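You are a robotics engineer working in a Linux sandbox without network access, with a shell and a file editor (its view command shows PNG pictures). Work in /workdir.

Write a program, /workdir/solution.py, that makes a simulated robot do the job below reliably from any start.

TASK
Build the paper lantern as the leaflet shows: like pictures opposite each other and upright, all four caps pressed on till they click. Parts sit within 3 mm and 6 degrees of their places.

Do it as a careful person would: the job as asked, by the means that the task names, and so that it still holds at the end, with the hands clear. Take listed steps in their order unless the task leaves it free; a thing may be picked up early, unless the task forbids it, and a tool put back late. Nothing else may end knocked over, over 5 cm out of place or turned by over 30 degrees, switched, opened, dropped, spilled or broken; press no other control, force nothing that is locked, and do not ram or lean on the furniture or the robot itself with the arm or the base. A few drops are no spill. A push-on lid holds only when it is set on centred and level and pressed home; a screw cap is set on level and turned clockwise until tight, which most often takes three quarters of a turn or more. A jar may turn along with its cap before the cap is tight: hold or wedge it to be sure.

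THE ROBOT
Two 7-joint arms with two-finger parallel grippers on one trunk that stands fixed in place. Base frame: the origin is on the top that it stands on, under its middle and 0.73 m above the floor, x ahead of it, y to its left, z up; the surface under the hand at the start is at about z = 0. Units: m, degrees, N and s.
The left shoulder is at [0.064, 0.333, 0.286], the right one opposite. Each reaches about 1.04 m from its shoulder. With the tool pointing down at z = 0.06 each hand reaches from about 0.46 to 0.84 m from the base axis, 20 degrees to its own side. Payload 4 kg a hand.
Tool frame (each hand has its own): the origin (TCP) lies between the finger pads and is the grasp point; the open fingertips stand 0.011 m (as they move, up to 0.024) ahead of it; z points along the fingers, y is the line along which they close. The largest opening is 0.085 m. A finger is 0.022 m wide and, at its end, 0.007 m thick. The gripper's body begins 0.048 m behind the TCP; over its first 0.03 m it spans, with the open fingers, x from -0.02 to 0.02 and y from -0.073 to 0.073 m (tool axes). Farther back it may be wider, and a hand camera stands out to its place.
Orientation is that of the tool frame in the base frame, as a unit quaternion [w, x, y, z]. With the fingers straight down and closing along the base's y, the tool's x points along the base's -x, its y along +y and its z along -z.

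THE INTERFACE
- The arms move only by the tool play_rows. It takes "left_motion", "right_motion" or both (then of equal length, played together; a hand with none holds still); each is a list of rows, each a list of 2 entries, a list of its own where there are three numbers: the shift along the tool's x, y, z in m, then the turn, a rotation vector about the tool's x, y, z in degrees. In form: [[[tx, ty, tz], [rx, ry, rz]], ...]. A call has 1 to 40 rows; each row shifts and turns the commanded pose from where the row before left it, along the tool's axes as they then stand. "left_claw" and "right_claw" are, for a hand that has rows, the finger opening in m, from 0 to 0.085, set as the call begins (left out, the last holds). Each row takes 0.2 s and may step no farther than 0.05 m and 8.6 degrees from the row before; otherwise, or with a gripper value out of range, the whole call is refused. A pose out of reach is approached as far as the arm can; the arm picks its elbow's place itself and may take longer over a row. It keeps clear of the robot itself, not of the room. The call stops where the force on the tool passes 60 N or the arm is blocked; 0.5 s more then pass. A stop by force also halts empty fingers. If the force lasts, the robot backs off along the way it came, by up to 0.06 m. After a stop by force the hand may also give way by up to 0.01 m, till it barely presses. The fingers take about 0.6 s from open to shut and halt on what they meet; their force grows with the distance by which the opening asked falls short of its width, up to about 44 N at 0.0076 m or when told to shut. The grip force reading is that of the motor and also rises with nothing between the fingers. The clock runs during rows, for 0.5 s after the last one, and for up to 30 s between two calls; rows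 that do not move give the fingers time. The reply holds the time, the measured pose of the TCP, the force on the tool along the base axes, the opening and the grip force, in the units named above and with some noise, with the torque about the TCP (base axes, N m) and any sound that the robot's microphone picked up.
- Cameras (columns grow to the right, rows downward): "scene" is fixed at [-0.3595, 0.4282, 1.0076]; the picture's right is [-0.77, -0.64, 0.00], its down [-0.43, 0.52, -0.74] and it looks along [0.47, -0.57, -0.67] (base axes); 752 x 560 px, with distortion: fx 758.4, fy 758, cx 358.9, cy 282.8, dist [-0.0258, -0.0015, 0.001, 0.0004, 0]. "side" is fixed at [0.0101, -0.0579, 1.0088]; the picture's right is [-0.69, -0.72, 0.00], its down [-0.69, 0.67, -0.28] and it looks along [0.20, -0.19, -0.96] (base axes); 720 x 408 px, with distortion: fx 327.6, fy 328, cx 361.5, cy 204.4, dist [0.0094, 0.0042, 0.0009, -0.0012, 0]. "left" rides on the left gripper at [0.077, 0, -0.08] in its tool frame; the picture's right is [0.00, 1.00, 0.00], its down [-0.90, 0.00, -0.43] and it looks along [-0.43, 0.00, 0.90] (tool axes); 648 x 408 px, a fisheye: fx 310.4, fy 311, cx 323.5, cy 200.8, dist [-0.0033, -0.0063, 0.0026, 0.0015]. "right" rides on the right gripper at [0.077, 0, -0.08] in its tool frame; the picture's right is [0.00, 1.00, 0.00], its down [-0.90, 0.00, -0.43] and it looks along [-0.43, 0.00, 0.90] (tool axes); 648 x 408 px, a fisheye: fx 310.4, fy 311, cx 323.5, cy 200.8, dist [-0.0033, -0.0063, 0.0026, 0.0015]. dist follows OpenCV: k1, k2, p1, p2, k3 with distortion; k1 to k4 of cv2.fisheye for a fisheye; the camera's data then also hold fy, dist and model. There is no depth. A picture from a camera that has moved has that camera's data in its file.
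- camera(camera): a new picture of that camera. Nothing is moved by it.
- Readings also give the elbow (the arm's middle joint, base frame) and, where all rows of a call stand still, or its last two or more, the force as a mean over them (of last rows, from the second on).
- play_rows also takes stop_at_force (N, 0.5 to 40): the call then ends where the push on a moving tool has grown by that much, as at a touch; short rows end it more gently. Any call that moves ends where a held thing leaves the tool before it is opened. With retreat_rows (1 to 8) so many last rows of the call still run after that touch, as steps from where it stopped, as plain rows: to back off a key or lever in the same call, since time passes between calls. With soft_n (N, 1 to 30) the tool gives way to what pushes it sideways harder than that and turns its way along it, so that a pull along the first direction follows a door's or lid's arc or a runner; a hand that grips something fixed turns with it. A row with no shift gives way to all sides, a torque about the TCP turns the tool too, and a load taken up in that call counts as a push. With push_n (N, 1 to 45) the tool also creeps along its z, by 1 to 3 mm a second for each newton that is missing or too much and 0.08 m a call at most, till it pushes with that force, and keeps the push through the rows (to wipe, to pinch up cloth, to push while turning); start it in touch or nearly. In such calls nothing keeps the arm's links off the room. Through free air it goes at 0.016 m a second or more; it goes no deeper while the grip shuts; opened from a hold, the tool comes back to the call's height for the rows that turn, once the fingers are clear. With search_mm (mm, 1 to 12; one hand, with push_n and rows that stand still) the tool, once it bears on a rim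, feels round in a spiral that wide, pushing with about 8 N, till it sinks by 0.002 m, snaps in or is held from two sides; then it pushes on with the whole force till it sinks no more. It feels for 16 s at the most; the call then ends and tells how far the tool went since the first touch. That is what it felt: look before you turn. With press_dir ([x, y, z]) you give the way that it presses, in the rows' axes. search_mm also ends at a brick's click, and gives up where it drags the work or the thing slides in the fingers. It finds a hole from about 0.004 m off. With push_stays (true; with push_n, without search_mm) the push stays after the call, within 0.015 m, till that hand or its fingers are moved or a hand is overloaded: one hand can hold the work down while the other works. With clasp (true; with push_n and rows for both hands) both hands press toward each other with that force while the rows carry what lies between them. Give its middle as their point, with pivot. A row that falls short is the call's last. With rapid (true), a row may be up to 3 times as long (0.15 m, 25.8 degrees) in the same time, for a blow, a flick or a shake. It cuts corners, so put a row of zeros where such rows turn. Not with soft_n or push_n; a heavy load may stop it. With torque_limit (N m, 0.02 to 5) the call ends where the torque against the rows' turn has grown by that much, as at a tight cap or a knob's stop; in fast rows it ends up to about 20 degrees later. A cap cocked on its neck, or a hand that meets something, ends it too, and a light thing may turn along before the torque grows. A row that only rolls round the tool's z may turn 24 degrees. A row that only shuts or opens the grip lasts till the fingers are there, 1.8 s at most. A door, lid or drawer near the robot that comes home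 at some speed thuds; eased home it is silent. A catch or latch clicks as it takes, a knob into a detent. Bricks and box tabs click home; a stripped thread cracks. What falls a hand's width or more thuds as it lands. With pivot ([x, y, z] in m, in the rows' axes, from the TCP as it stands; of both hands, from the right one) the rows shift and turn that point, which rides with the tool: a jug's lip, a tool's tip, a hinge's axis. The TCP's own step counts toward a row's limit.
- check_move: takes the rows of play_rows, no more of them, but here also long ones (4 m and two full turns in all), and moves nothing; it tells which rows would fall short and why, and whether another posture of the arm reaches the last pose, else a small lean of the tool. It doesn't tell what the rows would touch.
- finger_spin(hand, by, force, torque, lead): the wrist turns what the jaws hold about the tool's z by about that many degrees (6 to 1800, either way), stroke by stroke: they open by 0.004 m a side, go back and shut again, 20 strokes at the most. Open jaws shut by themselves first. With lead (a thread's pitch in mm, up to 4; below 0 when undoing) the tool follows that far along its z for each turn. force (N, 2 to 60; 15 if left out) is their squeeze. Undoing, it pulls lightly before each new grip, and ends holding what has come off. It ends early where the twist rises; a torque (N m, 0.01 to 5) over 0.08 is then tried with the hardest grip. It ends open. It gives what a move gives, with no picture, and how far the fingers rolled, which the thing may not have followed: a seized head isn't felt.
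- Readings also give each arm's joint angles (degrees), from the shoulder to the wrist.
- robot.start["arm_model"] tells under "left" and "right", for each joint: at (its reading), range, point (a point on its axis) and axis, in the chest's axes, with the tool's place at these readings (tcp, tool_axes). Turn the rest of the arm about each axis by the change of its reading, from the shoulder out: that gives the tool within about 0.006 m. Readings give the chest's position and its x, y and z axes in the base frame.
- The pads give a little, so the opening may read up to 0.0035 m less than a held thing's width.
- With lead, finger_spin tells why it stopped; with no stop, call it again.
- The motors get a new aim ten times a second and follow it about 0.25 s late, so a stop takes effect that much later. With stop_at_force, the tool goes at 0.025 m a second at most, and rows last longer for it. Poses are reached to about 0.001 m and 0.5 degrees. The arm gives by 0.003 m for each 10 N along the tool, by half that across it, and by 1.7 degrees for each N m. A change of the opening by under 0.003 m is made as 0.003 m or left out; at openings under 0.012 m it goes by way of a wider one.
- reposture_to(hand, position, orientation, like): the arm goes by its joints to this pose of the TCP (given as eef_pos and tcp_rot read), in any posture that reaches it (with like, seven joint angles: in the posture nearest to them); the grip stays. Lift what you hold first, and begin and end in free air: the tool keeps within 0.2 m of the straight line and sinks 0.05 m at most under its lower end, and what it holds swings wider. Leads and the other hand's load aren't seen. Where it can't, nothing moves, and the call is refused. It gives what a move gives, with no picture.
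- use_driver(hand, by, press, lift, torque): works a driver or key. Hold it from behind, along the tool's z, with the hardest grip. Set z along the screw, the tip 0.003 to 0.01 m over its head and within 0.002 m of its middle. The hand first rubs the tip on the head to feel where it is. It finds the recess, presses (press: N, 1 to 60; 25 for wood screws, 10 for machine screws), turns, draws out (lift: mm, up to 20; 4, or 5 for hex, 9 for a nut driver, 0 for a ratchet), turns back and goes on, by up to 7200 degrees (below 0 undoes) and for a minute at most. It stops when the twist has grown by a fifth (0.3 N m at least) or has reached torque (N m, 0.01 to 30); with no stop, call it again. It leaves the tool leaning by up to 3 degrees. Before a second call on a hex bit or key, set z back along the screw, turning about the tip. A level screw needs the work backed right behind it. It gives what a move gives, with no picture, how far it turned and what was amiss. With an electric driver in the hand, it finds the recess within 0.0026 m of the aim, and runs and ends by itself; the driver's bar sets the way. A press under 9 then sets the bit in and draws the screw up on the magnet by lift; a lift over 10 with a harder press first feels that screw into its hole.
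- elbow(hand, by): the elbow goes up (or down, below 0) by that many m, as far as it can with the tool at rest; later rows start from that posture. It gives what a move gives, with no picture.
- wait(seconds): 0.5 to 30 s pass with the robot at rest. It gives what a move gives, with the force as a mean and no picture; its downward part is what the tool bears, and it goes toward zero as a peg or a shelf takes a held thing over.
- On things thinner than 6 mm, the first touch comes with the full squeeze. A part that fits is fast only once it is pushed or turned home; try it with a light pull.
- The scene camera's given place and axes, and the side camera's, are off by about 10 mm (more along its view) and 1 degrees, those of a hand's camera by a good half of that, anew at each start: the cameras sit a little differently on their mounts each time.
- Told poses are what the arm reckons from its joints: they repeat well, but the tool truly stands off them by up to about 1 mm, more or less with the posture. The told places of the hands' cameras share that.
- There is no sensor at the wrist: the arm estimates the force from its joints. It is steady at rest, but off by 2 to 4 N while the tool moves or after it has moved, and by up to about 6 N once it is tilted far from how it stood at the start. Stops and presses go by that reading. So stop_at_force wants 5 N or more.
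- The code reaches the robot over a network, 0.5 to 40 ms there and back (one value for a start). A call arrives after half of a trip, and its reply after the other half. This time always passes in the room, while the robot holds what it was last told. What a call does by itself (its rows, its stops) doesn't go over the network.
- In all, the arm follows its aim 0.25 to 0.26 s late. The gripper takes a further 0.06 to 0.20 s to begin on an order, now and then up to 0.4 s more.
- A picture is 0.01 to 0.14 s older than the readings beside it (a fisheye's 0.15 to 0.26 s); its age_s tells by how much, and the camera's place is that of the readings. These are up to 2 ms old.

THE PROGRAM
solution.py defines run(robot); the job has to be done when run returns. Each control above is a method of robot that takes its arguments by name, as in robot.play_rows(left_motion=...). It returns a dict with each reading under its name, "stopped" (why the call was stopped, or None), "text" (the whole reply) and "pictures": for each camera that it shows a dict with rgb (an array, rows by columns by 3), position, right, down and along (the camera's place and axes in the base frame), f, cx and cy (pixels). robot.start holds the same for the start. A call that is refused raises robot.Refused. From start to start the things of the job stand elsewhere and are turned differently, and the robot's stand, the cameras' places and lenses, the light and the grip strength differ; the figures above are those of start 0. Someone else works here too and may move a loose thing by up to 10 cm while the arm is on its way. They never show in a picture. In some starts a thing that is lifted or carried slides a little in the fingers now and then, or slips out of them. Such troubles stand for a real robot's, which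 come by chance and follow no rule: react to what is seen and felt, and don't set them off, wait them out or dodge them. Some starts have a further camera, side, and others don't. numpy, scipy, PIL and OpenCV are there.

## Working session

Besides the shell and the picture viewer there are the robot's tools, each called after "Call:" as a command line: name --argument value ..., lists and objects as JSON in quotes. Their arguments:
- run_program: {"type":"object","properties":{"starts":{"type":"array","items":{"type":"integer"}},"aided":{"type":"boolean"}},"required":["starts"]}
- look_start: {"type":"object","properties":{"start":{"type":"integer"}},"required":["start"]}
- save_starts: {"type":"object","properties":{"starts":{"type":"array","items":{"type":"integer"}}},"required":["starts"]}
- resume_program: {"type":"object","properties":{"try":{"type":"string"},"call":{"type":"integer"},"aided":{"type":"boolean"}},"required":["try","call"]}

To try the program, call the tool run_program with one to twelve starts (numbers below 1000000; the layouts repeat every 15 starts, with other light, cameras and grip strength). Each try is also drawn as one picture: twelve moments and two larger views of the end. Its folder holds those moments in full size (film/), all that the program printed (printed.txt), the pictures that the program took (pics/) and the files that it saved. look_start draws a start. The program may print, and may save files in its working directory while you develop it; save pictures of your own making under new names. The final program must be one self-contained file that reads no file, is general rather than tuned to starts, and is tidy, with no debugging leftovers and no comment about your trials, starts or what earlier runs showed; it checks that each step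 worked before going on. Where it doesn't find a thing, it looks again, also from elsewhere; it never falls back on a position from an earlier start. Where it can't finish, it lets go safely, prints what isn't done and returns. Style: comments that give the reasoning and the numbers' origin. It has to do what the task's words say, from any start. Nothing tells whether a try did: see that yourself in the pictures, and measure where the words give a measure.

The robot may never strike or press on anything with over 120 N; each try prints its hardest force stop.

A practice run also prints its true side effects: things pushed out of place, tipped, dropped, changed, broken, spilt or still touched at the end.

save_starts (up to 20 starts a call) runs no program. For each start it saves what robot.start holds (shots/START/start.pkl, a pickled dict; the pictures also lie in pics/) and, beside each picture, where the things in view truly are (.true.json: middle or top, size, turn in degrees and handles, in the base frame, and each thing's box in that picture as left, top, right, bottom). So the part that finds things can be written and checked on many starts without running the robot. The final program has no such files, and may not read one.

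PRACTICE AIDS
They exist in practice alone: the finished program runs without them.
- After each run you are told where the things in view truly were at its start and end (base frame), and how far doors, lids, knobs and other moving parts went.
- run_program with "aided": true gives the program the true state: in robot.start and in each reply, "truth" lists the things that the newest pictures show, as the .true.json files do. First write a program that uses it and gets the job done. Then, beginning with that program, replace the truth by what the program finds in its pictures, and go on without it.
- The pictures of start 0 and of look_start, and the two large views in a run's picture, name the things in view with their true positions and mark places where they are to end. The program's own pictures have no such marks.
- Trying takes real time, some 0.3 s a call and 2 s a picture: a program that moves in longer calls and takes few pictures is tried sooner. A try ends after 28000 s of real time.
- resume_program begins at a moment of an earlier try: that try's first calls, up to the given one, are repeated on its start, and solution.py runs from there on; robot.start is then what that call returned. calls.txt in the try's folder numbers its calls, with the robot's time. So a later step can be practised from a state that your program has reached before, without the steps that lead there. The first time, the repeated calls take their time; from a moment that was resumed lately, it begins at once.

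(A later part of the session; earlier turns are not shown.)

```bash
cd /workdir && cat src/00*.py src/10_things.py src/20_arms.py
```

```text
"""Builds the paper lantern: candle, four posts, toadstool panels, fir panels, crown, four caps.

The program keeps a model of the table: every thing is a few convex solids with a colour and a
pose. The hand cameras fill that model in, and correct it just before each grip and each fit.
Grips and paths are chosen by trying candidates against the model, every fit is made with a
guarded move, and every part is looked at again before the next one is fetched.

Units are m, degrees and N. A pose is a 4 x 4 matrix in the robot's base frame.
"""
import heapq
import itertools

import cv2
import numpy as np
from scipy.optimize import linear_sum_assignment
from scipy.spatial import ConvexHull
from scipy.spatial.transform import Rotation


class Trouble(Exception):
    """A step did not work; the text says what was seen or felt."""


class OutOfReach(Trouble):
    """A move was not begun, as no path was found or the arm could not follow it."""


class Stuck(Exception):
    """The job cannot be finished; the text says why."""


# ------------------------------------------------------------------------------------------ poses

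def shift(x=0.0, y=0.0, z=0.0):
    pose = np.eye(4)
    pose[:3, 3] = x, y, z
    return pose


def turn(axis, degrees):
    """Rotation about 'x', 'y' or 'z'; an array of angles gives a stack of poses."""
    angle = np.radians(degrees)
    pose = np.tile(np.eye(4), np.shape(angle) + (1, 1))
    i, j = {'x': (1, 2), 'y': (2, 0), 'z': (0, 1)}[axis]
    pose[..., i, i] = pose[..., j, j] = np.cos(angle)
    pose[..., j, i] = np.sin(angle)
    pose[..., i, j] = -np.sin(angle)
    return pose


def nudge(step):
    """Pose from a shift and a rotation vector in radians."""
    pose = shift(*step[:3])
    pose[:3, :3] = Rotation.from_rotvec(step[3:6]).as_matrix()
    return pose


def step_between(start, end):
    """Shift and rotation vector (radians), in the axes of start, that lead to end."""
    pose = inverse(start) @ end
    return np.r_[pose[:3, 3], Rotation.from_matrix(pose[:3, :3]).as_rotvec()]


def on_table(x, y, yaw=0.0, z=0.0):
    return shift(x, y, z) @ turn('z', yaw)


def inverse(pose):
    return np.linalg.inv(pose)


def carry(pose, points):
    """Points of a frame, expressed in that frame's parent."""
    return np.asarray(points) @ np.swapaxes(pose[..., :3, :3], -1, -2) + pose[..., None, :3, 3]


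def place_of(pose):
    return pose[..., :3, 3]


def yaw_of(pose):
    return np.degrees(np.arctan2(pose[..., 1, 0], pose[..., 0, 0]))


def lean_of(tool):
    """Degrees between the fingers and straight down."""
    return np.degrees(np.arccos(np.clip(-tool[..., 2, 2], -1, 1)))


def apart(first, second):
    """Distance and angle between two poses."""
    step = step_between(first, second)
    return length(step[:3]), np.degrees(length(step[3:]))


def near(first, second, distance, angle):
    return np.less(apart(first, second), (distance, angle)).all()


def wrap(degrees, period=360.0):
    return (degrees + period / 2) % period - period / 2


def length(vectors):
    return np.linalg.norm(vectors, axis=-1)


def unit(vectors):
    return vectors / (length(vectors)[..., None] + 1e-12)


def flattened(turned):
    """A rotation matrix, turned the least so that one of its axes stands upright."""
    axis = turned[:, np.abs(turned[2]).argmax()]
    axis = axis * np.sign(axis[2])
    return Rotation.from_rotvec(unit(np.cross(axis, (0, 0, 1))) * np.arccos(min(1, axis[2]))).as_matrix() @ turned


DOWN = np.diag([-1.0, 1.0, -1.0, 1.0])      # fingers down, closing along y
QUARTERS = (0, 90, 180, 270)


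# ----------------------------------------------------------------------------------------- things

class Solid:
    """A convex piece of a thing: corners and faces for the cameras, a bounding box for paths."""

    def __init__(self, points, colour, frame=np.eye(4), round_=False, mark=False):
        low, high = points.min(0), points.max(0)
        self.frame, self.half = frame @ shift(*(low + high) / 2), (high - low) / 2
        self.points = carry(frame, points)
        self.faces = np.unique(ConvexHull(self.points).equations.round(7), axis=0)
        self.colour, self.round = colour, round_
        self.mark = mark        # a mark is the mouth of a hole: seen, but in nobody's way

    def holds(self, points):
        return (points @ self.faces[:, :3].T + self.faces[:, 3] < 0).all(-1)


def block(size, at, colour, frame=np.eye(4), mark=False):
    """A box that stands on the point at."""
    corners = np.array(list(itertools.product((-0.5, 0.5), (-0.5, 0.5), (0, 1)))) * size
    return Solid(corners, colour, frame @ shift(*at), mark=mark)


def lathe(profile, at, colour, mark=False):
    """A round solid from (radius, height) pairs."""
    angles = np.radians(np.arange(0, 360, 15))
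    rings = [np.c_[r * np.cos(angles), r * np.sin(angles), np.full(len(angles), z)] for r, z in profile]
    return Solid(np.vstack(rings), colour, shift(*at), round_=True, mark=mark)


# The kit's sizes were measured in close pictures and by touch. A thing's origin is the middle of
# its foot, z is up as it stands in the lantern.
CORNER = 0.058          # sockets, posts, panels and crown holes lie this far from the middle
BASE_TOP = 0.026
TENON = 0.014           # a post's square foot, which sinks into the socket
SHOULDER = 0.145        # of a post, over its foot; the pin stands on it
PIN = 0.024
PANEL_HEIGHT = 0.130
CROWN_THICK = 0.012
CAP_HEIGHT = 0.022
RECESS = 0.010          # the candle sinks this far into the base
CROWN_SEAT = BASE_TOP - TENON + SHOULDER
CORNERS = [(x * CORNER, y * CORNER) for x, y in ((-1, -1), (1, -1), (1, 1), (-1, 1))]
FILM = 0.0002           # thickness given to a mark

SHAPES = {
    'base': [block((0.156, 0.156, BASE_TOP), (0, 0, 0), 'brown')]
    + [block((0.0124, 0.0124, FILM), (x, y, BASE_TOP), 'hole', mark=True) for x, y in CORNERS],
    'candle': [lathe([(0.020, 0), (0.020, 0.050)], (0, 0, 0), 'white'),
               lathe([(0.003, 0), (0.005, 0.008), (0.001, 0.022)], (0, 0, 0.050), 'flame')],
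    'post': [block((0.020, 0.020, SHOULDER - TENON), (0, 0, TENON), 'wood'),
             block((0.012, 0.012, TENON), (0, 0, 0), 'wood'),
             lathe([(0.004, 0), (0.004, 0.019), (0.002, PIN)], (0, 0, SHOULDER), 'wood')],
    'panel': [block((0.104, 0.0054, PANEL_HEIGHT), (0, 0, 0), 'wood')],
    'crown': [block((0.152, 0.030, CROWN_THICK), (0, 0.061, 0), 'brown', turn('z', a)) for a in QUARTERS]
    + [lathe([(0.00475, 0), (0.00475, FILM)], (x, y, CROWN_THICK), 'hole', mark=True) for x, y in CORNERS],
    'cap': [lathe([(0.011, 0), (0.011, 0.013), (0.0095, 0.0175), (0.006, 0.0207), (0.001, CAP_HEIGHT)],
                  (0, 0, 0), 'brown'),
            lathe([(0.004, 0), (0.004, FILM)], (0, 0, -FILM / 4), 'hole', mark=True)],
    'post rack': [block((0.200, 0.052, 0.024), (0, 0, 0), 'orange')],
    'panel rack': [block((0.132, 0.180, 0.028), (0, 0, 0), 'orange')],
    'paper box': [block((0.215, 0.155, 0.025), (0, 0, 0), 'white')],
    'leaflet': [block((0.420, 0.004, 0.300), (0, 0, 0), 'white', shift(0, -0.0945, 0.004) @ turn('x', -30)),
                block((0.420, 0.193, 0.004), (0, 0, 0), 'white')]
    + [block((0.004, 0.100, 0.170), (x, 0.040, 0), 'white') for x in (-0.13, 0.13)],
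}

# For each host and kind of part: where the parts stand in it, and how far they slide down into it.
# A post's grooves face its own +x and +y, and so its two neighbours in the lantern.
SEATS = {
    'post rack': {'post': ([shift(x, 0, 0.010) for x in (-0.075, -0.025, 0.025, 0.075)], TENON)},
    'panel rack': {'panel': ([shift(0, y, 0.006) for y in (-0.0675, -0.0225, 0.0225, 0.0675)], 0.022)},
    'base': {
        'candle': ([shift(z=BASE_TOP - RECESS)], RECESS),
        'post': ([turn('z', a) @ shift(-CORNER, -CORNER, BASE_TOP - TENON) for a in QUARTERS], TENON),
        'panel': ([turn('z', a) @ shift(0, -CORNER, BASE_TOP) for a in QUARTERS], CROWN_SEAT - BASE_TOP),
        'crown': ([shift(z=CROWN_SEAT)], PIN),
        'cap': ([shift(x, y, CROWN_SEAT + CROWN_THICK) for x, y in CORNERS], PIN - CROWN_THICK),
    },
}
PERIODS = {'leaflet': 360, 'panel rack': 180, 'post rack': 180, 'base': 90, 'crown': 90, 'paper box': 180}


class Seat:
    """A place for a part: in the lantern, in a rack or, with no host, on the table."""

    def __init__(self, host, local, entry):
        self.host, self.local = host, local
        self.entry = entry      # how far the part slides down into it

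    @property
    def pose(self):
        return self.local if self.host is None else self.host.pose @ self.local


class Thing:
    def __init__(self, kind, pose, seat=None, solids=None):
        self.kind, self.pose, self.seat, self.solids = kind, pose, seat, solids or SHAPES[kind]
        self.radius = max(length(solid.points).max() for solid in self.solids)
        self.picture = None     # of a panel: 'toadstool' or 'fir'
        self.built_in = False   # seen to sit right in the lantern
        self.strayed = False    # has fallen or been moved, and may lie anyhow
        self.seats = {part: [Seat(self, place, entry) for place in places]
                      for part, (places, entry) in SEATS.get(kind, {}).items()}

    @property
    def host(self):
        return self.seat and self.seat.host

    @property
    def place(self):
        return place_of(self.pose)

    @property
    def middle(self):
        points = carry(self.pose, np.vstack([solid.points for solid in self.solids]))
        return (points.min(0) + points.max(0)) / 2

    @property
    def lowest(self):
        return min(carry(self.pose, solid.points)[:, 2].min() for solid in self.solids)

    def laid_flat(self, pose):
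        """The pose nearest to this one in which it rests on the table."""
        corners = np.vstack([solid.points for solid in self.solids])
        middle, flat = (corners.min(0) + corners.max(0)) / 2, np.eye(4)
        flat[:3, :3] = flattened(pose[:3, :3])
        flat = shift(*carry(pose, [middle])[0]) @ flat @ shift(*-middle)
        return shift(z=-carry(flat, corners)[:, 2].min()) @ flat

    @property
    def tone(self):
        """Things of one tone cannot be told from each other by colour."""
        return 'pale' if self.solids[0].colour in ('wood', 'white') else self.solids[0].colour

    @property
    def shades(self):
        """The colours that its pixels may have."""
        own = {solid.colour for solid in self.solids} | {'hole'}
        return tuple(sorted(own | {'white', 'toadstool', 'fir'} if self.kind == 'panel' else own))

    def core(self, count=80):
        """Points spread through its body, in its own frame."""
        corners = np.vstack([solid.points for solid in self.solids])
        points = np.random.default_rng(0).uniform(corners.min(0), corners.max(0), (4 * count, 3))
        return points[np.any([solid.holds(points) for solid in self.solids], 0)][:count]

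    def skin(self, spacing=0.016):
        """Points on the edges of its solids' boxes, in its own frame, to test a path with."""
        points = []
        for solid in self.solids:
            if not solid.mark:
                axes = [np.linspace(-h, h, int(np.ceil(2 * h / spacing)) + 1) for h in solid.half]
                grid = np.array(list(itertools.product(*axes)))
                points.append(carry(solid.frame, grid[np.isclose(np.abs(grid), solid.half).sum(1) >= 2]))
        return np.vstack(points)


def move_group(group, pose):
    """Moves things together, so that the first comes to a pose."""
    move = pose @ inverse(group[0].pose)
    for thing in group:
        thing.pose = move @ thing.pose


# ------------------------------------------------------------------------------ arms and free room

def fingertips(opening):
    """How far the fingertips stand ahead of the TCP: they swing on links 57 mm long."""
    return np.sqrt(0.05715 ** 2 - (opening / 2 - 0.0049) ** 2) - 0.032


def hand_balls(opening):
    """The hand and wrist as balls (x, y, z, radius) in the tool frame, drawn round their outline."""
    tip, gap, balls = fingertips(opening), opening / 2, []
    for side in (-1, 1):
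        balls += [(x, side * (gap + 0.004), tip - 0.004, 0.004) for x in (-0.008, 0, 0.008)]
        balls += [(x, side * (gap + 0.007), tip - back, 0.007)
                  for x in (-0.005, 0.005) for back in (0.013, 0.024, 0.035)]
        balls += [(x, side * (gap + out), tip - 0.05, 0.011) for x in (-0.007, 0.007) for out in (0.009, 0.022)]
        balls += [(0, side * (0.039 + 0.55 * gap), tip - 0.072, 0.016),
                  (0, side * (0.052 + 0.2 * gap), -0.075, 0.016)]
    balls += [(0, y, z, 0.021) for y in (-0.022, 0, 0.022) for z in (-0.069, -0.092)]       # palm
    balls += [(0, 0, z, 0.043) for z in (-0.128, -0.165, -0.2, -0.24, -0.28)]               # body and wrist
    balls += [(0.083, 0, -0.1, 0.022), (0.055, 0, -0.118, 0.012)]                           # camera
    balls += [(-0.043, 0, -0.104, 0.025)]                                                   # box opposite
    balls += [(0.058, y, -0.157, 0.022) for y in (-0.03, 0, 0.03)]                          # wrist module
    return np.array(balls)


def gap_to_rod(points, start, end, radius):
    """Distance of points (..., n, 3) from a rod with round ends (..., 3)."""
    start, along = start[..., None, :], (end - start)[..., None, :]
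    share = np.clip(((points - start) * along).sum(-1) / (along ** 2).sum(-1), 0, 1)
    return length(points - start - share[..., None] * along) - radius


def gaps_to(things, points, radii, far=0.04, table=True):
    """Distance of balls from the things and the table; exact up to far."""
    flat, radii = points.reshape(-1, 3), np.broadcast_to(radii, points.shape[:-1]).ravel()
    low = np.flatnonzero(flat[:, 2] - radii < 0.3 + far)
    gaps = flat[:, 2] - radii if table else np.full(len(flat), far)
    for thing in things:
        near = low[length(flat[low] - thing.place) < thing.radius + radii[low] + far]
        for solid in thing.solids if len(near) else ():
            if not solid.mark:
                local = np.abs(carry(inverse(thing.pose @ solid.frame), flat[near]))
                if solid.round:
                    local[:, 0], local[:, 1] = np.hypot(local[:, 0], local[:, 1]), -1
                out = local - solid.half
                gap = length(np.maximum(out, 0)) + np.minimum(out.max(1), 0) - radii[near]
                gaps[near] = np.minimum(gaps[near], gap)
    return gaps.reshape(points.shape[:-1])


class Arm:
    """Shoulder, elbow and wrist of one arm. Angles count about +z and +y of the upright arm."""

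    THICK = 0.055       # radius that takes in the links and their joint housings

    def __init__(self, model, chest):
        points, axes = np.array(model['point']) + chest, np.array(model['axis'])
        self.shoulder = np.array([points[0, 0], points[0, 1], points[1, 2]])
        self.foot = self.shoulder * (1, 1, 0)
        links = np.diff([self.foot, points[1], points[3], points[5], np.array(model['tcp']) + chest], axis=0)
        self.upper, self.fore, self.hand = length(links[1:])
        self.signs = np.ones(7)
        self.signs[::2] = np.sign((axes[::2] * links).sum(1))
        self.low, self.high = np.array(model['range']).T

    def chain(self, q):
        """Elbow, wrist and tool pose for rows of joint angles."""
        q = np.asarray(q, float).T
        elbow = shift(*self.shoulder) @ turn('z', q[0]) @ turn('y', q[1]) @ turn('z', q[2]) @ shift(z=self.upper)
        wrist = elbow @ turn('y', q[3]) @ turn('z', q[4]) @ shift(z=self.fore)
        tool = wrist @ turn('y', q[5]) @ turn('z', q[6] + 180) @ shift(z=self.hand)
        return place_of(elbow), place_of(wrist), tool

    def solve(self, tool):
        """Joint angles with the elbow straight up; out of reach, the elbow comes out stretched."""
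        x, y, z = np.moveaxis(place_of(tool) - self.hand * tool[..., :3, 2] - self.shoulder, -1, 0)
        span = x * x + y * y + z * z - self.upper ** 2 - self.fore ** 2
        bend = np.arccos(np.clip(span / (2 * self.upper * self.fore), -1, 1))
        lean = (np.arctan2(np.hypot(x, y), z)
                - np.arctan2(self.fore * np.sin(bend), self.upper + self.fore * np.cos(bend)))
        swing = np.arctan2(y, x)
        m = turn('y', -np.degrees(lean + bend)) @ turn('z', -np.degrees(swing)) @ tool @ turn('z', 180)
        return np.degrees(np.stack([swing, lean, 0 * lean, bend, np.arctan2(m[..., 1, 2], m[..., 0, 2]),
                                    np.arccos(np.clip(m[..., 2, 2], -1, 1)),
                                    np.arctan2(m[..., 2, 1], -m[..., 2, 0])], -1))

    def slack(self, q):
        """Degrees left to the nearest limit, after a reserve for the arm's own choice of elbow.

        A stretched elbow or wrist counts as a limit too: rows do not get through there.
        """
        low = np.maximum(self.low + (10, 5, 0, 0, 0, 0, 12), (-180, -180, -180, 15, -100, 15, -180))
        high = np.minimum(self.high - (10, 5, 0, 3, 0, 3, 12), (180, 180, 180, 180, 100, 180, 180))
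        return np.minimum(q - low, high - q).min(-1)

    def balls(self, q, tool_balls):
        """Centres (..., n, 3) and radii of hand, wrist, forearm and upper arm, in that order."""
        elbow, wrist, tool = self.chain(q)
        links = [wrist + (elbow - wrist) * t for t in np.linspace(0, 1, 6)]
        links += [elbow + (self.shoulder - elbow) * t for t in np.linspace(0, 1, 9)[1:-1]]
        return (np.concatenate([carry(tool, tool_balls[:, :3]), np.stack(links, -2)], -2),
                np.r_[tool_balls[:, 3], np.full(len(links), self.THICK)])


class Room:
    """What one arm has to keep clear of: the table, the things on it, the mast and both arms."""

    MAST = [(np.array([0, 0, 0.0]), np.array([0, 0, 0.05]), 0.055),           # clamp between the arms
            (np.array([0, 0, 0.08]), np.array([-0.22, 0, 1.0]), 0.03)]        # the mast leans back
    ROBOT_GAP = 0.01        # the arm's own guard wants more room than its outline takes

    def __init__(self, arm, things, other_arm, other_q):
        self.arm, self.things = arm, things
        elbow, wrist, tool = other_arm.chain(other_q)
        self.rods = self.MAST + [(other_arm.foot, other_arm.shoulder, Arm.THICK),
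                                 (other_arm.shoulder, elbow, Arm.THICK), (elbow, wrist, Arm.THICK),
                                 (wrist, place_of(tool) - 0.05 * tool[:3, 2], 0.09)]

    def clearance(self, q, tool_balls):
        """Least distance of the arm from anything, for rows of joint angles.

        Parts far from the fingertips are known less well, so they are taken up to 8 mm larger.
        """
        arm, n = self.arm, len(tool_balls)
        points, radii = arm.balls(q.reshape(-1, 7), tool_balls)
        radii = radii + np.clip(0.25 * (radii - 0.008), 0, 0.008)
        gap = gaps_to(self.things, points, radii).min(-1)
        for start, end, radius in self.rods:
            gap = np.minimum(gap, (gap_to_rod(points, start, end, radius + self.ROBOT_GAP) - radii).min(-1))
        own = gap_to_rod(points[:, :n], arm.foot, arm.shoulder, 0.048)
        own = np.minimum(own, gap_to_rod(points[:, :n], arm.shoulder, points[:, n + 5], Arm.THICK))
        return np.minimum(gap, (own - radii[:n]).min(-1)).reshape(q.shape[:-1])

    def allows(self, poses, tool_balls, margin):
        """For a stack of tool poses: whether each is within reach and clear by margin."""
        q = self.arm.solve(poses)
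        good = self.arm.slack(q) > 0
        if good.any():
            good[good] = self.clearance(q[good], tool_balls) > margin
        return good

    def route(self, start, end, tool_balls, load, margin=0.015):
        """A free path between two sets of joint angles, as legs of tool poses, or None.

        Legs are straight in joint space, which keeps them within the limits and bends them round
        the arm's own foot. Where an end lies closer to something than margin, the margin grows
        from there along the way.
        """
        arm, ends = self.arm, np.array([start, end])
        at_ends = np.minimum(self.clearance(ends, tool_balls), margin) - 0.001
        end_places = place_of(arm.chain(ends)[2])

        def free(q):
            away = length(place_of(arm.chain(q)[2])[:, None] - end_places) + 0.002 * np.abs(q[:, 6:] - ends[:, 6])
            return self.clearance(q, tool_balls) > np.minimum(margin, (at_ends + 0.15 * away).min(1))

        ways = itertools.chain(self.low_ways(start, end, tool_balls) if load else (),
                               self.detours(start, end), self.rambles(start, end, free))
        for stops in self.round_lantern(ways) if load and load.kind == 'cap' else ways:
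            legs = [self.leg(a, b) for a, b in zip(stops, stops[1:])]
            q = np.vstack(legs)
            if free(q[::4]).all() and free(q).all():
                return [arm.chain(leg)[2] for leg in legs]
        return None

    def moved(self, q, by):
        """The posture with the tool shifted."""
        via = self.arm.solve(shift(*by) @ self.arm.chain(q)[2])
        via[6] = q[6] + wrap(via[6] - q[6])
        return via

    def lifted(self, q, height, out=0):
        """The posture with the tool at another height, and farther from the shoulder by out."""
        place = place_of(self.arm.chain(q)[2])
        return self.moved(q, unit((place - self.arm.shoulder) * (1, 1, 0)) * out + (0, 0, height - place[2]))

    def low_ways(self, start, end, tool_balls):
        """A load that has to go up goes along first and rises last, so that it does not fall far if it falls."""
        low, high = self.arm.chain([start, end])[2][:, 2, 3]
        for share, lift in itertools.product((0.8, 0.65, 0.5, 0.35), (0.025, 0.05)) if high > low + 0.1 else ():
            vias = np.array([self.lifted(start + share * (end - start), height) for height in (low + lift, high)])
            if (self.arm.slack(vias) > 0).all() and self.clearance(vias.mean(0), tool_balls) > 0.03:
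                yield start, self.lifted(start, low + lift), *vias, end

    def round_lantern(self, ways):
        """A cap that fell into the lantern could not be got out, so a path over it is first tried bent round it."""
        middle = next(thing.place for thing in self.things if thing.kind == 'base')
        for stops in ways:
            for number in range(1, len(stops)):
                q = self.leg(stops[number - 1], stops[number])
                off = (place_of(self.arm.chain(q)[2]) - middle) * (1, 1, 0)
                q, off = q[length(off).argmin()], off[length(off).argmin()]
                for out in (0.09, -0.09) if length(off) < 0.055 else ():
                    via = self.moved(q, out * unit(off) - off + (0, 0, 0.02))
                    if self.arm.slack(via) > 0:
                        yield *stops[:number], via, *stops[number:]
            yield stops

    def detours(self, start, end):
        """Plain paths as lists of stops: straight first, then lifted and bent outward more and more."""
        arm = self.arm

        def lifted(q, height, out=0):
            return self.lifted(q, max(height, arm.chain(q)[2][2, 3]), out)

        yield start, end
        for height in np.arange(min(arm.chain(q)[2][2, 3] for q in (start, end)), 0.56, 0.035):
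            first, last = lifted(start, height), lifted(end, height)
            choices = [[first], [last], [first, last]]
            for out in (0, 0.08, -0.08, 0.16, -0.16):
                half = lifted((start + end) / 2, height, out)
                choices += [[half], [first, half, last]]
            yield from ([start, *vias, end] for vias in choices if all(arm.slack(via) > 0 for via in vias))

    def rambles(self, start, end, free):
        """A path for tight places: trees grow from both ends toward chance postures until they meet."""
        chance, weights = np.random.default_rng(0), np.array([1, 1, 0, 1, 0.5, 0.5, 0.2])
        trees = [[[start]], [[end]]]            # each branch lists its stops from the root on

        def grow(tree, aim):
            branch = min(tree, key=lambda stops: length((stops[-1] - aim) * weights))
            leg = self.leg(branch[-1], aim)
            reached = np.argmin(np.r_[free(leg[1:]), False])
            tree += [branch + [leg[n]] for n in {reached // 2, reached} if n]
            return branch + [leg[reached]], reached == len(leg) - 1

        for count in range(400):
            aim = start + (end - start) * chance.uniform() + chance.normal(0, 1, 7) * (20, 0, 0, 0, 10, 0, 25)
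            aim[1], aim[3] = chance.uniform(-25, 55), 144 - abs(chance.normal(0, 40))
            aim[5] = 180 - aim[1] - aim[3] + chance.normal(10, 25)      # fingers roughly down
            if self.arm.slack(aim) > 0:
                one = grow(trees[count % 2], aim)[0]
                other, met = grow(trees[1 - count % 2], one[-1])
                if met:
                    stops, short = (one + other[::-1] if count % 2 == 0 else other + one[::-1]), [0]
                    while short[-1] < len(stops) - 1:
                        short.append(next((n for n in range(len(stops) - 1, short[-1], -1)
                                           if free(self.leg(stops[short[-1]], stops[n])).all()), short[-1] + 1))
                    yield [stops[n] for n in short]

    def leg(self, start, end):
        """Joint angles from start to end, about 15 mm or 5 degrees of the tool apart."""
        tool = self.arm.chain(np.linspace(start, end, 5))[2]
        count = max(length(np.diff(place_of(tool), axis=0)).sum() / 0.015, np.abs(end - start).max() / 5)
        return np.linspace(start, end, int(count) + 2)

cat: 'src/00*.py': No such file or directory
```

```bash
cd /workdir && cat src/40_plans.py src/50_hands.py
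```

```text
# -------------------------------------------------------------------------------- choosing a grip

class Handling:
    """How one kind of part is held and put in."""

    def __init__(self, width, spots, others, yaws, standoff, sag, push, twins, rests):
        self.width = width          # between the pads
        self.spots = spots          # where the middle of the pads' last 22 mm may lie
        self.others = others        # more such spots, best first, for a part that has strayed
        self.yaws = yaws            # directions in which the fingers may close on it
        self.standoff = standoff    # the hand looks from so far behind the grip, clear of the part
        self.sag = sag              # so far it can slide down in the fingers and still be held
        self.hover = sag + 0.010    # it is lifted so far over what held it, and waits so far over its seat
        self.push = push            # the force that tells that it goes no farther into its seat
        self.twins = [turn('z', yaw) for yaw in twins]      # turns that leave it the same
        self.rests = rests          # attitudes in which it may be set down on the table


def on_axis(*heights):
    return [shift(z=height) for height in heights]


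def on_bars(*offsets):
    return [turn('z', yaw) @ shift(x, 0.061, 0.006) for x in offsets for yaw in QUARTERS]


ROUND = range(0, 360, 30)
STANDING, LYING = np.eye(4), turn('x', 90)
DROPPED = shift(z=0.009)    # leaning fingers may reach below a cap, which is then let go from up to this high
HANDLING = {
    'candle': Handling(0.040, on_axis(0.034), on_axis(0.044, 0.022), ROUND,
                       0.075, 0.018, 8, ROUND, [STANDING, LYING]),
    'post': Handling(0.020, on_axis(0.123), on_axis(0.085, 0.105, 0.065, 0.136, 0.045, 0.026), QUARTERS,
                     0.080, 0.028, 12, [0], [LYING]),
    'panel': Handling(0.005, [shift(x, 0, 0.110) for x in (0, -0.015, 0.015)],
                      [shift(x, 0, z) for z in (0.114, 0.08) for x in (-0.036, 0.036)], (0, 180),
                      0.075, 0.028, 12, (0, 180), []),
    'crown': Handling(0.030, on_bars(0, -0.012, 0.012), on_bars(-0.026, 0.026), (0, 180),
                      0.075, 0.008, 12, QUARTERS, [STANDING]),
    'cap': Handling(0.022, on_axis(0.008), [], ROUND, 0.055, 0.008, 8, ROUND, [DROPPED, DROPPED @ LYING]),
}
STEEPEST = 70       # a hand that leans more sees too little of the seat, and its wrist comes near the table


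def twins_of(part):
    """Turns that leave a part the same; a round one may have any yaw."""
    return turn('z', np.arange(0, 360, 2)) if part.solids[0].round else HANDLING[part.kind].twins


def opening_for(thing):
    """A part that has fallen often lies close to something, so the fingers go down closer to it."""
    return HANDLING[thing.kind].width + (0.009 if thing.strayed else 0.022)


def grips(thing):
    """Tool poses in the thing's frame that grip it as it lies, and how awkward each is.

    The hand may lean about the line that the fingers close along; that keeps the pads flat on the
    part and brings places near the arm's foot or far from it within reach.
    """
    handling, found, costs = HANDLING[thing.kind], [], []
    pad = fingertips(handling.width) - 0.011
    corners = [(x, y, pad + 0.011) for x in (-0.011, 0.011) for y in (-handling.width / 2, handling.width / 2)]
    spots, yaws = [(spot, 0, 0) for spot in handling.spots], handling.yaws
    if thing.strayed:       # it may lie in a tight place, so it gets more choice
        spots += [(spot, 0, 10 + 3 * rank) for rank, spot in enumerate(handling.others)]
        if thing.solids[0].round:
            spots, yaws = spots + [(handling.spots[0], aside, 15) for aside in (-0.005, 0.005)], range(0, 360, 10)
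    rest = shift(z=-thing.lowest) @ thing.pose if thing.kind == 'cap' else thing.laid_flat(thing.pose)
    for (spot, aside, cost), yaw, lean in itertools.product(spots, yaws, range(-180, 180, 15)):
        tool = rest @ spot @ turn('z', yaw) @ DOWN @ turn('y', lean) @ shift(aside, 0, -pad)
        rise = max(0, 0.002 - carry(tool, corners)[:, 2].min())         # fingertips stay off what it rests on
        grip = inverse(rest) @ shift(z=rise) @ tool
        tool = thing.pose @ grip
        if lean_of(tool) < STEEPEST and abs(tool[2, 1]) < 0.85 and rise < 0.0125:
            found.append(grip)
            costs.append(cost + lean_of(tool) + 600 * abs((inverse(spot) @ shift())[0, 3]))
    return np.array(found).reshape(-1, 4, 4), np.array(costs)


def held_balls(thing, grip):
    """A held thing, also as it would hang had it slid, as balls of no size in the tool frame.

    grip is the tool's pose in the thing's frame.
    """
    skin = thing.skin()
    points = carry(inverse(grip), np.vstack([skin, skin[skin[:, 2] < 0.015] - (0, 0, HANDLING[thing.kind].sag)]))
    return np.c_[points, np.zeros(len(points))]


def way_in(tool, handling, rise):
    """The straight moves at a grip or a release: backed off, there, and risen with the part."""
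    return np.stack([tool @ shift(z=-handling.standoff), tool @ shift(z=-handling.standoff / 2), tool,
                     shift(z=rise / 2) @ tool, shift(z=rise) @ tool], -3)


def lift_height(thing):
    """How far a thing has to go straight up to come free of what it stands in."""
    return HANDLING[thing.kind].hover + (0.01 if thing.seat is None else thing.seat.entry)


class Move:
    """One way to bring a thing to a seat: grip is the tool's pose in the thing's frame, twin the
    turn by which the thing ends up in its seat."""

    def __init__(self, hand, thing, grip, seat, twin, cost):
        self.hand, self.thing, self.grip, self.seat, self.twin, self.cost = hand, thing, grip, seat, twin, cost

    @property
    def goal(self):
        return self.seat.pose @ self.twin

    @property
    def landing(self):
        """Where the thing comes to rest when it is let go."""
        return self.goal if self.seat.host else self.thing.laid_flat(self.goal)

    def path(self):
        """The free path of the tool from over the thing to over its seat, or None."""
        room, handling = self.hand.room([self.thing], planning=True), HANDLING[self.thing.kind]
        ends = [shift(z=lift_height(self.thing)) @ self.thing.pose,
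                shift(z=self.seat.entry + handling.hover) @ self.goal]
        balls = np.vstack([hand_balls(handling.width), held_balls(self.thing, self.grip)])
        return room.route(*room.arm.solve(np.array(ends) @ self.grip), balls, self.thing)


def usable_grips(hand, room, thing):
    """The grips that a hand can take, their costs and their joint angles. room must not hold the thing."""
    handling = HANDLING[thing.kind]
    if hand.held is thing:
        return hand.grip[None], np.zeros(1), room.arm.solve(way_in(hand.tool[None], handling, 0)[:, 2:])
    balls = hand_balls(opening_for(thing))
    held, costs = grips(thing)
    picks = way_in(thing.pose @ held, handling, lift_height(thing))
    itself = gaps_to([thing], carry(picks[:, :3], balls[:, :3]), balls[:, 3]).min((1, 2)) > 0.001
    good = itself & room.allows(picks, balls, 0.001).all(1)
    return held[good], costs[good], room.arm.solve(picks[good])


def moves_to(hand, room, thing, usable, seat):
    """The moves by which one hand may bring a thing to a seat, best first.

    Both ends are tested here, the path between them is not.
    """
    handling, arm = HANDLING[thing.kind], room.arm
    held, costs, picks = usable
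    tools = (seat.pose @ np.array(handling.twins))[:, None] @ held
    ends = way_in(tools, handling, seat.entry + handling.hover)
    q = arm.solve(ends)
    slack = np.minimum(arm.slack(q).min(-1), arm.slack(picks).min(-1)) * (lean_of(tools) < STEEPEST)
    travel = np.abs(q[..., -1, :] - picks[:, -1]) @ (0.03, 0, 0, 0, 0.05, 0, 0.04)
    costs = costs + lean_of(tools) + travel + 1.5 * np.maximum(0, 12 - slack)
    order = [np.unravel_index(i, costs.shape) for i in np.argsort(costs, axis=None) if slack.flat[i] > 0]
    balls = hand_balls(handling.width + 0.014)
    for first in range(0, len(order), 20):
        batch = order[first:first + 20]
        for at, clear in zip(batch, room.allows(np.array([ends[at] for at in batch]), balls, 0.001).all(1)):
            if clear and not hand.avoids(tools[at]) and not hand.avoids(thing.pose @ held[at[1]]):
                yield Move(hand, thing, held[at[1]], seat, handling.twins[at[0]], costs[at])


def offers_for(hands, thing, seats):
    """For each seat, the moves by which any hand may bring a thing there, best first."""
    able = [hand for hand in hands if hand.held is thing] or hands
    rooms = [hand.room([thing], planning=True) for hand in able]
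    usable = [usable_grips(hand, room, thing) for hand, room in zip(able, rooms)]
    for seat in seats:
        moves = [moves_to(hand, room, thing, held, seat) for hand, room, held in zip(able, rooms, usable)]
        yield heapq.merge(*moves, key=lambda move: move.cost)


def roundabout(legs):
    """How much longer a path is than one straight up and straight across."""
    places = place_of(np.vstack(legs))
    across = places[-1] - places[0]
    return length(np.diff(places, axis=0)).sum() - length(across[:2]) - abs(across[2])


def best_move(hands, things, seats, patience=12):
    """The move to make next, when any of the things may go to any of the seats; or None.

    All things are paired with seats at once, so that the last ones are still within one arm's
    reach. The hardest pair goes first, while there is most room round the seats. A long way round
    counts against a move, as a part is at risk for as long as it is carried.
    """
    offers = {(row, column): moves for row, thing in enumerate(things)
              for column, moves in enumerate(offers_for(hands, thing, seats))}
    pools, free = {pair: list(itertools.islice(moves, 1)) for pair, moves in offers.items()}, []
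    for _ in range(patience):
        best = {pair: min(pool, key=lambda move: move.cost) for pair, pool in pools.items() if pool}
        costs = np.full((len(things), len(seats)), 1000.0)
        for pair, move in best.items():
            costs[pair] = move.cost
        pairs = [pair for pair in zip(*linear_sum_assignment(costs ** 2)) if pair in best]
        if not pairs:
            break
        pair = max(pairs, key=lambda pair: costs[pair])
        move = best[pair]
        if move in free:
            return move
        if (legs := move.path()) is None:
            pools[pair].remove(move)
        else:
            free.append(move)
            move.cost += 200 * max(0, roundabout(legs) - 0.1)
        pools[pair] += itertools.islice(offers[pair], 1)
    return min(free, key=lambda move: move.cost, default=None)


def pushes_for(hands, thing, table):
    """The pushes over the table that would bring a thing to where it can be gripped, best first."""
    rooms, body, found = [hand.room([thing], planning=True) for hand in hands], carry(thing.pose, thing.core()), []
    least = min(0, gaps_to(rooms[0].things, body, 0, table=False).min()) - 0.002      # it may slide along a wall
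    for heading, distance in itertools.product(range(0, 360, 15), (0.04, 0.08)):
        push = distance * turn('z', heading)[:3, 0]
        there = Thing(thing.kind, shift(*push) @ thing.pose)
        swept = body + np.linspace(0, push, 6)[:, None]
        inside = table.solids[0].half - np.abs(carry(inverse(table.pose), [there.middle])[0])
        if inside[:2].min() > 0.04 and gaps_to(rooms[0].things, swept, 0, table=False).min() > least:
            choice = sum(len(usable_grips(hand, room, there)[0]) for hand, room in zip(hands, rooms))
            found += [(np.log1p(choice) - 15 * distance, push)] * (choice > 0)
    return [push for _, push in sorted(found, key=lambda entry: -entry[0])]


def ways_to_push(hand, thing, push):
    """Stacks of tool poses in which the shut fingertips come down behind a thing, push it and rise; best first."""
    ahead, balls, body = unit(push), hand_balls(0), carry(thing.pose, thing.skin(0.008))
    leans, bearings, rolls = np.array([(lean, bearing, roll) for lean in (0, 15, 30, 45, 60)
                                       for bearing in (ROUND if lean else [0]) for roll in ROUND]).T
    tools = turn('z', bearings) @ turn('y', leans) @ turn('z', rolls) @ DOWN @ shift(z=-fingertips(0))
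    centres, radii = carry(tools, balls[:, :3]), balls[:, 3]
    lift = thing.lowest + 0.003 - (centres[..., 2] - radii).min(1)
    touching = centres[..., 2] - radii + lift[:, None] < body[:, 2].max()
    back = np.where(touching, centres @ ahead + radii, -1).max(1) - ((body - thing.middle) @ ahead).min() + 0.005
    tools[:, :3, 3] += thing.middle * (1, 1, 0) - back[:, None] * ahead + lift[:, None] * (0, 0, 1)
    stops = np.array([shift(*(share * (push + 0.005 * ahead) + (0, 0, up))) for share, up in
                      ((0, 0.05), (0, 0), (0.33, 0), (0.67, 0), (1, 0), (1, 0.05))])
    ways = (stops @ tools[:, None])[np.argsort(leans - 30 * np.abs(tools[:, :3, 1] @ ahead))]      # flat side ahead
    return ways[hand.room([thing], planning=True).allows(ways, balls, 0.001).all(1)]
# ----------------------------------------------------------------------------------------- moving

STILL = [[0, 0, 0], [0, 0, 0]]
FULLY_OPEN = 0.085
CAMERA = (0.077, 0, -0.08)      # in the tool frame


def spaced(poses, pace, twist=8.0):
    """Poses along a path, evenly spaced at no more than pace and twist, without its start."""
    steps = np.array([step_between(a, b) for a, b in zip(poses, poses[1:])])
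    effort = np.maximum(length(steps[:, :3]) / pace, np.degrees(length(steps[:, 3:])) / twist) + 1e-9
    marks = np.r_[0, np.cumsum(effort)]
    at = np.interp(np.linspace(0, marks[-1], int(marks[-1]) + 2)[1:], marks, np.arange(len(marks)))
    whole = np.minimum(at.astype(int), len(steps) - 1)
    return [poses[i] @ nudge(steps[i] * share) for i, share in zip(whole, at - whole)]


def rows_through(poses):
    steps = [step_between(a, b) for a, b in zip(poses, poses[1:])]
    return [[step[:3].tolist(), np.degrees(step[3:]).tolist()] for step in steps]


class Hand:
    """One arm with its gripper and camera."""

    def __init__(self, cell, side):
        self.cell, self.side = cell, side
        self.arm = Arm(cell.robot.start['arm_model'][side], np.array(cell.robot.start['chest position']))
        self.outward = np.sign(self.arm.foot[1])
        self.mount, self.doubt = np.eye(4), 0.008       # the camera's error, and what may be left of it
        self.held = self.grip = None                    # the thing in the fingers, the tool's pose in its frame
        self.gripped = None                             # the opening at which the fingers shut on it
        self.barred = []                                # tool poses that the arm has failed to take

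    def reading(self, name):
        return self.cell.readings[f'{self.side}_{name}']

    @property
    def tool(self):
        pose = shift(*self.reading('eef_pos'))
        pose[:3, :3] = Rotation.from_quat(np.roll(self.reading('tcp_rot'), -1)).as_matrix()
        return pose

    @property
    def joints(self):
        return np.array(self.reading('joint angles')) * self.arm.signs

    @property
    def other(self):
        return next(hand for hand in self.cell.hands if hand is not self)

    def avoids(self, tool):
        return any(near(tool, barred, 0.008, 12) for barred in self.barred)

    def raised(self, swing, roll=0.0):
        """A posture with the fingers 0.45 m up, well over the leaflet, the tallest thing."""
        return np.array([swing, 5, 0, 75, 0, 100, roll], float)

    @property
    def parked(self):
        return self.raised(75 * self.outward)

    def room(self, without=(), planning=False):
        """This arm's surroundings; for planning ahead, the other arm counts as parked."""
        things = [thing for thing in self.cell.things if thing is not self.held and thing not in without]
        other = self.other.parked if planning else self.other.joints
        return Room(self.arm, [*things, *self.cell.fences.values(), *self.cell.border], self.other.arm, other)

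    def tool_balls(self, opening=None):
        """The hand with what it holds, its fingers both as they stand and at another opening."""
        balls = [hand_balls(gap) for gap in (self.reading('opening'), opening) if gap is not None]
        return np.vstack(balls + ([] if self.held is None else [held_balls(self.held, self.grip)]))

    def balls(self):
        """The whole arm as it stands."""
        own = hand_balls(self.reading('opening'))
        points, radii = self.arm.balls(self.joints, own)
        points[:len(own)] = carry(self.tool, own[:, :3])
        column = np.c_[np.linspace(self.arm.foot, self.arm.shoulder, 9), np.full(9, 0.048)]
        return np.vstack([np.c_[points, radii], column])

    def look(self):
        picture = self.cell.robot.camera(camera=self.side)['pictures'][self.side]
        mast = [np.c_[np.linspace(a, b, 30), np.full(30, radius)] for a, b, radius in Room.MAST]
        return View(picture, self, np.vstack([self.balls(), self.other.balls(), *mast]))

    # -------------------------------------------------------------------------------- rows

    def command(self, control, **arguments):
        """Makes a call that moves this hand and tells whether it was stopped. A held thing has to be there still."""
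        stopped = self.cell.call(control, **arguments)['stopped'] or ''
        if self.held is not None:
            self.held.pose = self.tool @ inverse(self.grip)
            if 'left the tool' in stopped or not self.holds(self.held):
                thing, self.held = self.held, None
                self.cell.lose(thing)
                raise Trouble(f'the {thing.kind} slipped out of the {self.side} hand')
        return bool(stopped)

    def play(self, rows, opening=None, **guards):
        """Plays rows and tells whether they were stopped."""
        claw = {} if opening is None else {f'{self.side}_claw': float(np.clip(opening, 0, FULLY_OPEN))}
        return any(self.command('play_rows', **{f'{self.side}_motion': rows[first:first + 40]}, **claw, **guards)
                   for first in range(0, len(rows), 40))

    def holds(self, thing):
        """The pads give by up to 3.5 mm, and the motor must be pressing."""
        width = HANDLING[thing.kind].width
        return max(0.0008, width - 0.005) < self.reading('opening') < width + 0.004 and self.reading('grasp_force') > 6

    def set_fingers(self, opening):
        self.play([STILL] * 2, opening)

    def grasp(self, thing, grip):
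        """Shuts the fingers on a thing, which then sits midway between them."""
        self.play([STILL] * 4, 0)
        if not self.holds(thing):
            raise Trouble(f'the fingers did not get hold of the {thing.kind}')
        self.held, self.grip, self.gripped, thing.seat = thing, grip, self.reading('opening'), None

    def straight(self, target, pace=0.03):
        if self.play(rows_through([self.tool, *spaced([self.tool, target], pace)])):
            raise Trouble(f'the {self.side} hand was stopped: {self.cell.readings["stopped"]}')

    def settle(self, target):
        """Goes to a pose close by, and takes out what the joints' friction leaves over."""
        for _ in range(4):
            if not near(self.tool, target, 0.00035, 0.25):
                self.straight(target, 0.015)
        if not near(self.tool, target, 0.002, 1.5):
            raise OutOfReach(f'the {self.side} hand does not come to its place')

    def feel(self, target, force):
        """Goes toward a pose slowly, and tells whether it was stopped by a touch."""
        return self.play(rows_through([self.tool, *spaced([self.tool, target], 0.005)]), stop_at_force=force)

    def creep(self, target, force):
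        """Goes down in steps of 1.5 mm, and tells whether it met something.

        The force is read at rest, where it is good to 1 N, so this feels a far lighter touch.
        """
        forces = []
        for row in rows_through([self.tool, *spaced([self.tool, target], 0.0015)]):
            self.play([row, STILL, STILL])
            forces.append(self.reading('contact_force')[2])
            if forces[-1] - np.median(forces) > force:
                return True
        return False

    def can_follow(self, poses):
        """Asks the robot whether it can take the tool through these poses from where it is."""
        poses = [self.tool, *poses]
        reply = self.cell.robot.check_move(**{f'{self.side}_motion': rows_through(poses)})
        return 'every row is in reach' in reply['text']

    # -------------------------------------------------------------------------------- paths

    def posture(self):
        """The elbow-up posture for the tool's present pose, its roll counted as the wrist stands."""
        q = self.arm.solve(self.tool)
        q[6] = self.joints[6] + wrap(q[6] - self.joints[6])
        return q

    def travel(self, target, opening=None):
        """Takes the tool to a pose along a free path; the fingers open or shut on the way."""
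        legs = self.room().route(self.posture(), self.arm.solve(target), self.tool_balls(opening), self.held)
        if legs is None or self.avoids(target):
            raise OutOfReach(f'no free path for the {self.side} hand')
        legs[0][0], legs[-1][-1] = self.tool, target
        if not self.can_follow(thinned(np.vstack(legs))):
            raise OutOfReach(f'the {self.side} arm cannot follow its path')
        # The motors lag, so the tool rests for a row between legs rather than cut the corner.
        pace = 0.045 if self.held is None else 0.03
        rows = [row for leg in legs for row in rows_through([leg[0], *spaced(leg, pace)]) + [STILL]]
        if self.play(rows, opening) or not near(self.tool, target, 0.012, 6):
            self.barred.append(target)
            self.cell.doubted = place_of(self.tool)
            raise Trouble(f'the {self.side} hand did not arrive: {self.cell.readings["stopped"]}')

    def reposture(self, q):
        """Goes by the joints to a raised posture; this undoes the drift of the elbow in rows.

        The tool may leave the straight line by 0.2 m only, so a long swing is made in parts.
        """
        self.rise()
        start = self.raised(*self.posture()[[0, 6]])
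        for stop in np.linspace(start, q, int(abs(q[0] - start[0]) // 75) + 2)[1:]:
            tool = self.arm.chain(stop)[2]
            self.command('reposture_to', hand=self.side, position=place_of(tool).tolist(),
                         orientation=np.roll(Rotation.from_matrix(tool[:3, :3]).as_quat(), 1).tolist(),
                         like=(stop * self.arm.signs).tolist())

    def rise(self):
        """Takes the hand up to where it may move by its joints, as that can sink by 0.05 m."""
        if carry(self.tool, self.tool_balls()[:, :3])[:, 2].min() > 0.33 and lean_of(self.tool) < 35:
            return
        q = self.posture()
        for swing, roll in itertools.product((0, -25, 25), (q[6], 0.7 * q[6])):
            try:
                return self.travel(self.arm.chain(self.raised(np.clip(q[0] + swing, -150, 150), roll))[2])
            except OutOfReach:
                continue
        self.straight(shift(z=max(0.03, 0.37 - self.tool[2, 3])) @ self.tool)

    def park(self):
        if np.abs(self.joints - self.parked).max() > 10:
            try:
                self.reposture(self.parked)
            except OutOfReach:
                self.travel(self.arm.chain(self.parked)[2])

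    def go(self, target, opening=None):
        """Takes the tool to a pose, by way of a fresh posture if the present one does not serve."""
        self.other.park()
        if self.held is not None or abs(self.joints[2]) < 45:
            try:
                return self.travel(target, opening)
            except OutOfReach:
                pass
        q = self.arm.solve(target)
        self.reposture(self.raised(np.clip(q[0] * self.outward, -70, 150) * self.outward, q[6]))
        self.travel(target, opening)

    def aim_at(self, target, distance, opening, slant=0.0, bearing=0.0, roll=None):
        """Aims the fingers at a point and tells whether the hand got there. They point straight down
        as nearly as the arm can, or else the camera looks from slant degrees toward bearing.
        """
        grid = np.array([(s, b, r, d) for s in (0, 12, 24, 36, 48) for b in (ROUND if s else [0])
                         for r in ROUND for d in (distance, 1.4 * distance)], float)
        back = np.tile(np.eye(4), (len(grid), 1, 1))
        back[:, 2, 3] = -grid[:, 3]
        poses = shift(*target) @ turn('z', grid[:, 1]) @ turn('y', grid[:, 0]) @ turn('z', grid[:, 2]) @ DOWN @ back
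        q = self.arm.solve(poses)
        wished = (turn('z', bearing) @ turn('y', slant))[:3, 2]
        sight = unit(carry(poses, [CAMERA if slant else (0, 0, 0)])[:, 0] - target)
        costs = np.degrees(np.arccos(np.clip(sight @ wished, -1, 1))) + 0.15 * grid[:, 0] + 12 * (grid[:, 3] > distance)
        costs += 0.03 * np.abs(q[:, 6] - self.joints[6]) if roll is None else 0.4 * np.abs(q[:, 6] - roll)
        costs += np.maximum(0, 10 - self.arm.slack(q))
        poses = poses[np.argsort(costs)]
        for pose in poses[self.room(planning=True).allows(poses, self.tool_balls(opening), 0.02)][:6]:
            try:
                self.go(pose, opening)
                return True
            except OutOfReach:
                continue
        return False

    def view_of(self, target, distance, slant=0.0, bearing=0.0, roll=None):
        """A picture of a point, or None."""
        if self.aim_at(target, distance, FULLY_OPEN if self.held is None else None, slant, bearing, roll):
            return self.steady_look()
        return None

    def steady_look(self):
        """A picture is up to 0.26 s older than its pose, so the arm first comes to rest."""
        self.play([STILL])
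        return self.look()


def thinned(poses, count=30):
    """No more than count poses of a path, its end among them."""
    return list(poses[np.unique(np.linspace(0, len(poses) - 1, count + 1).round().astype(int))[1:]])
```

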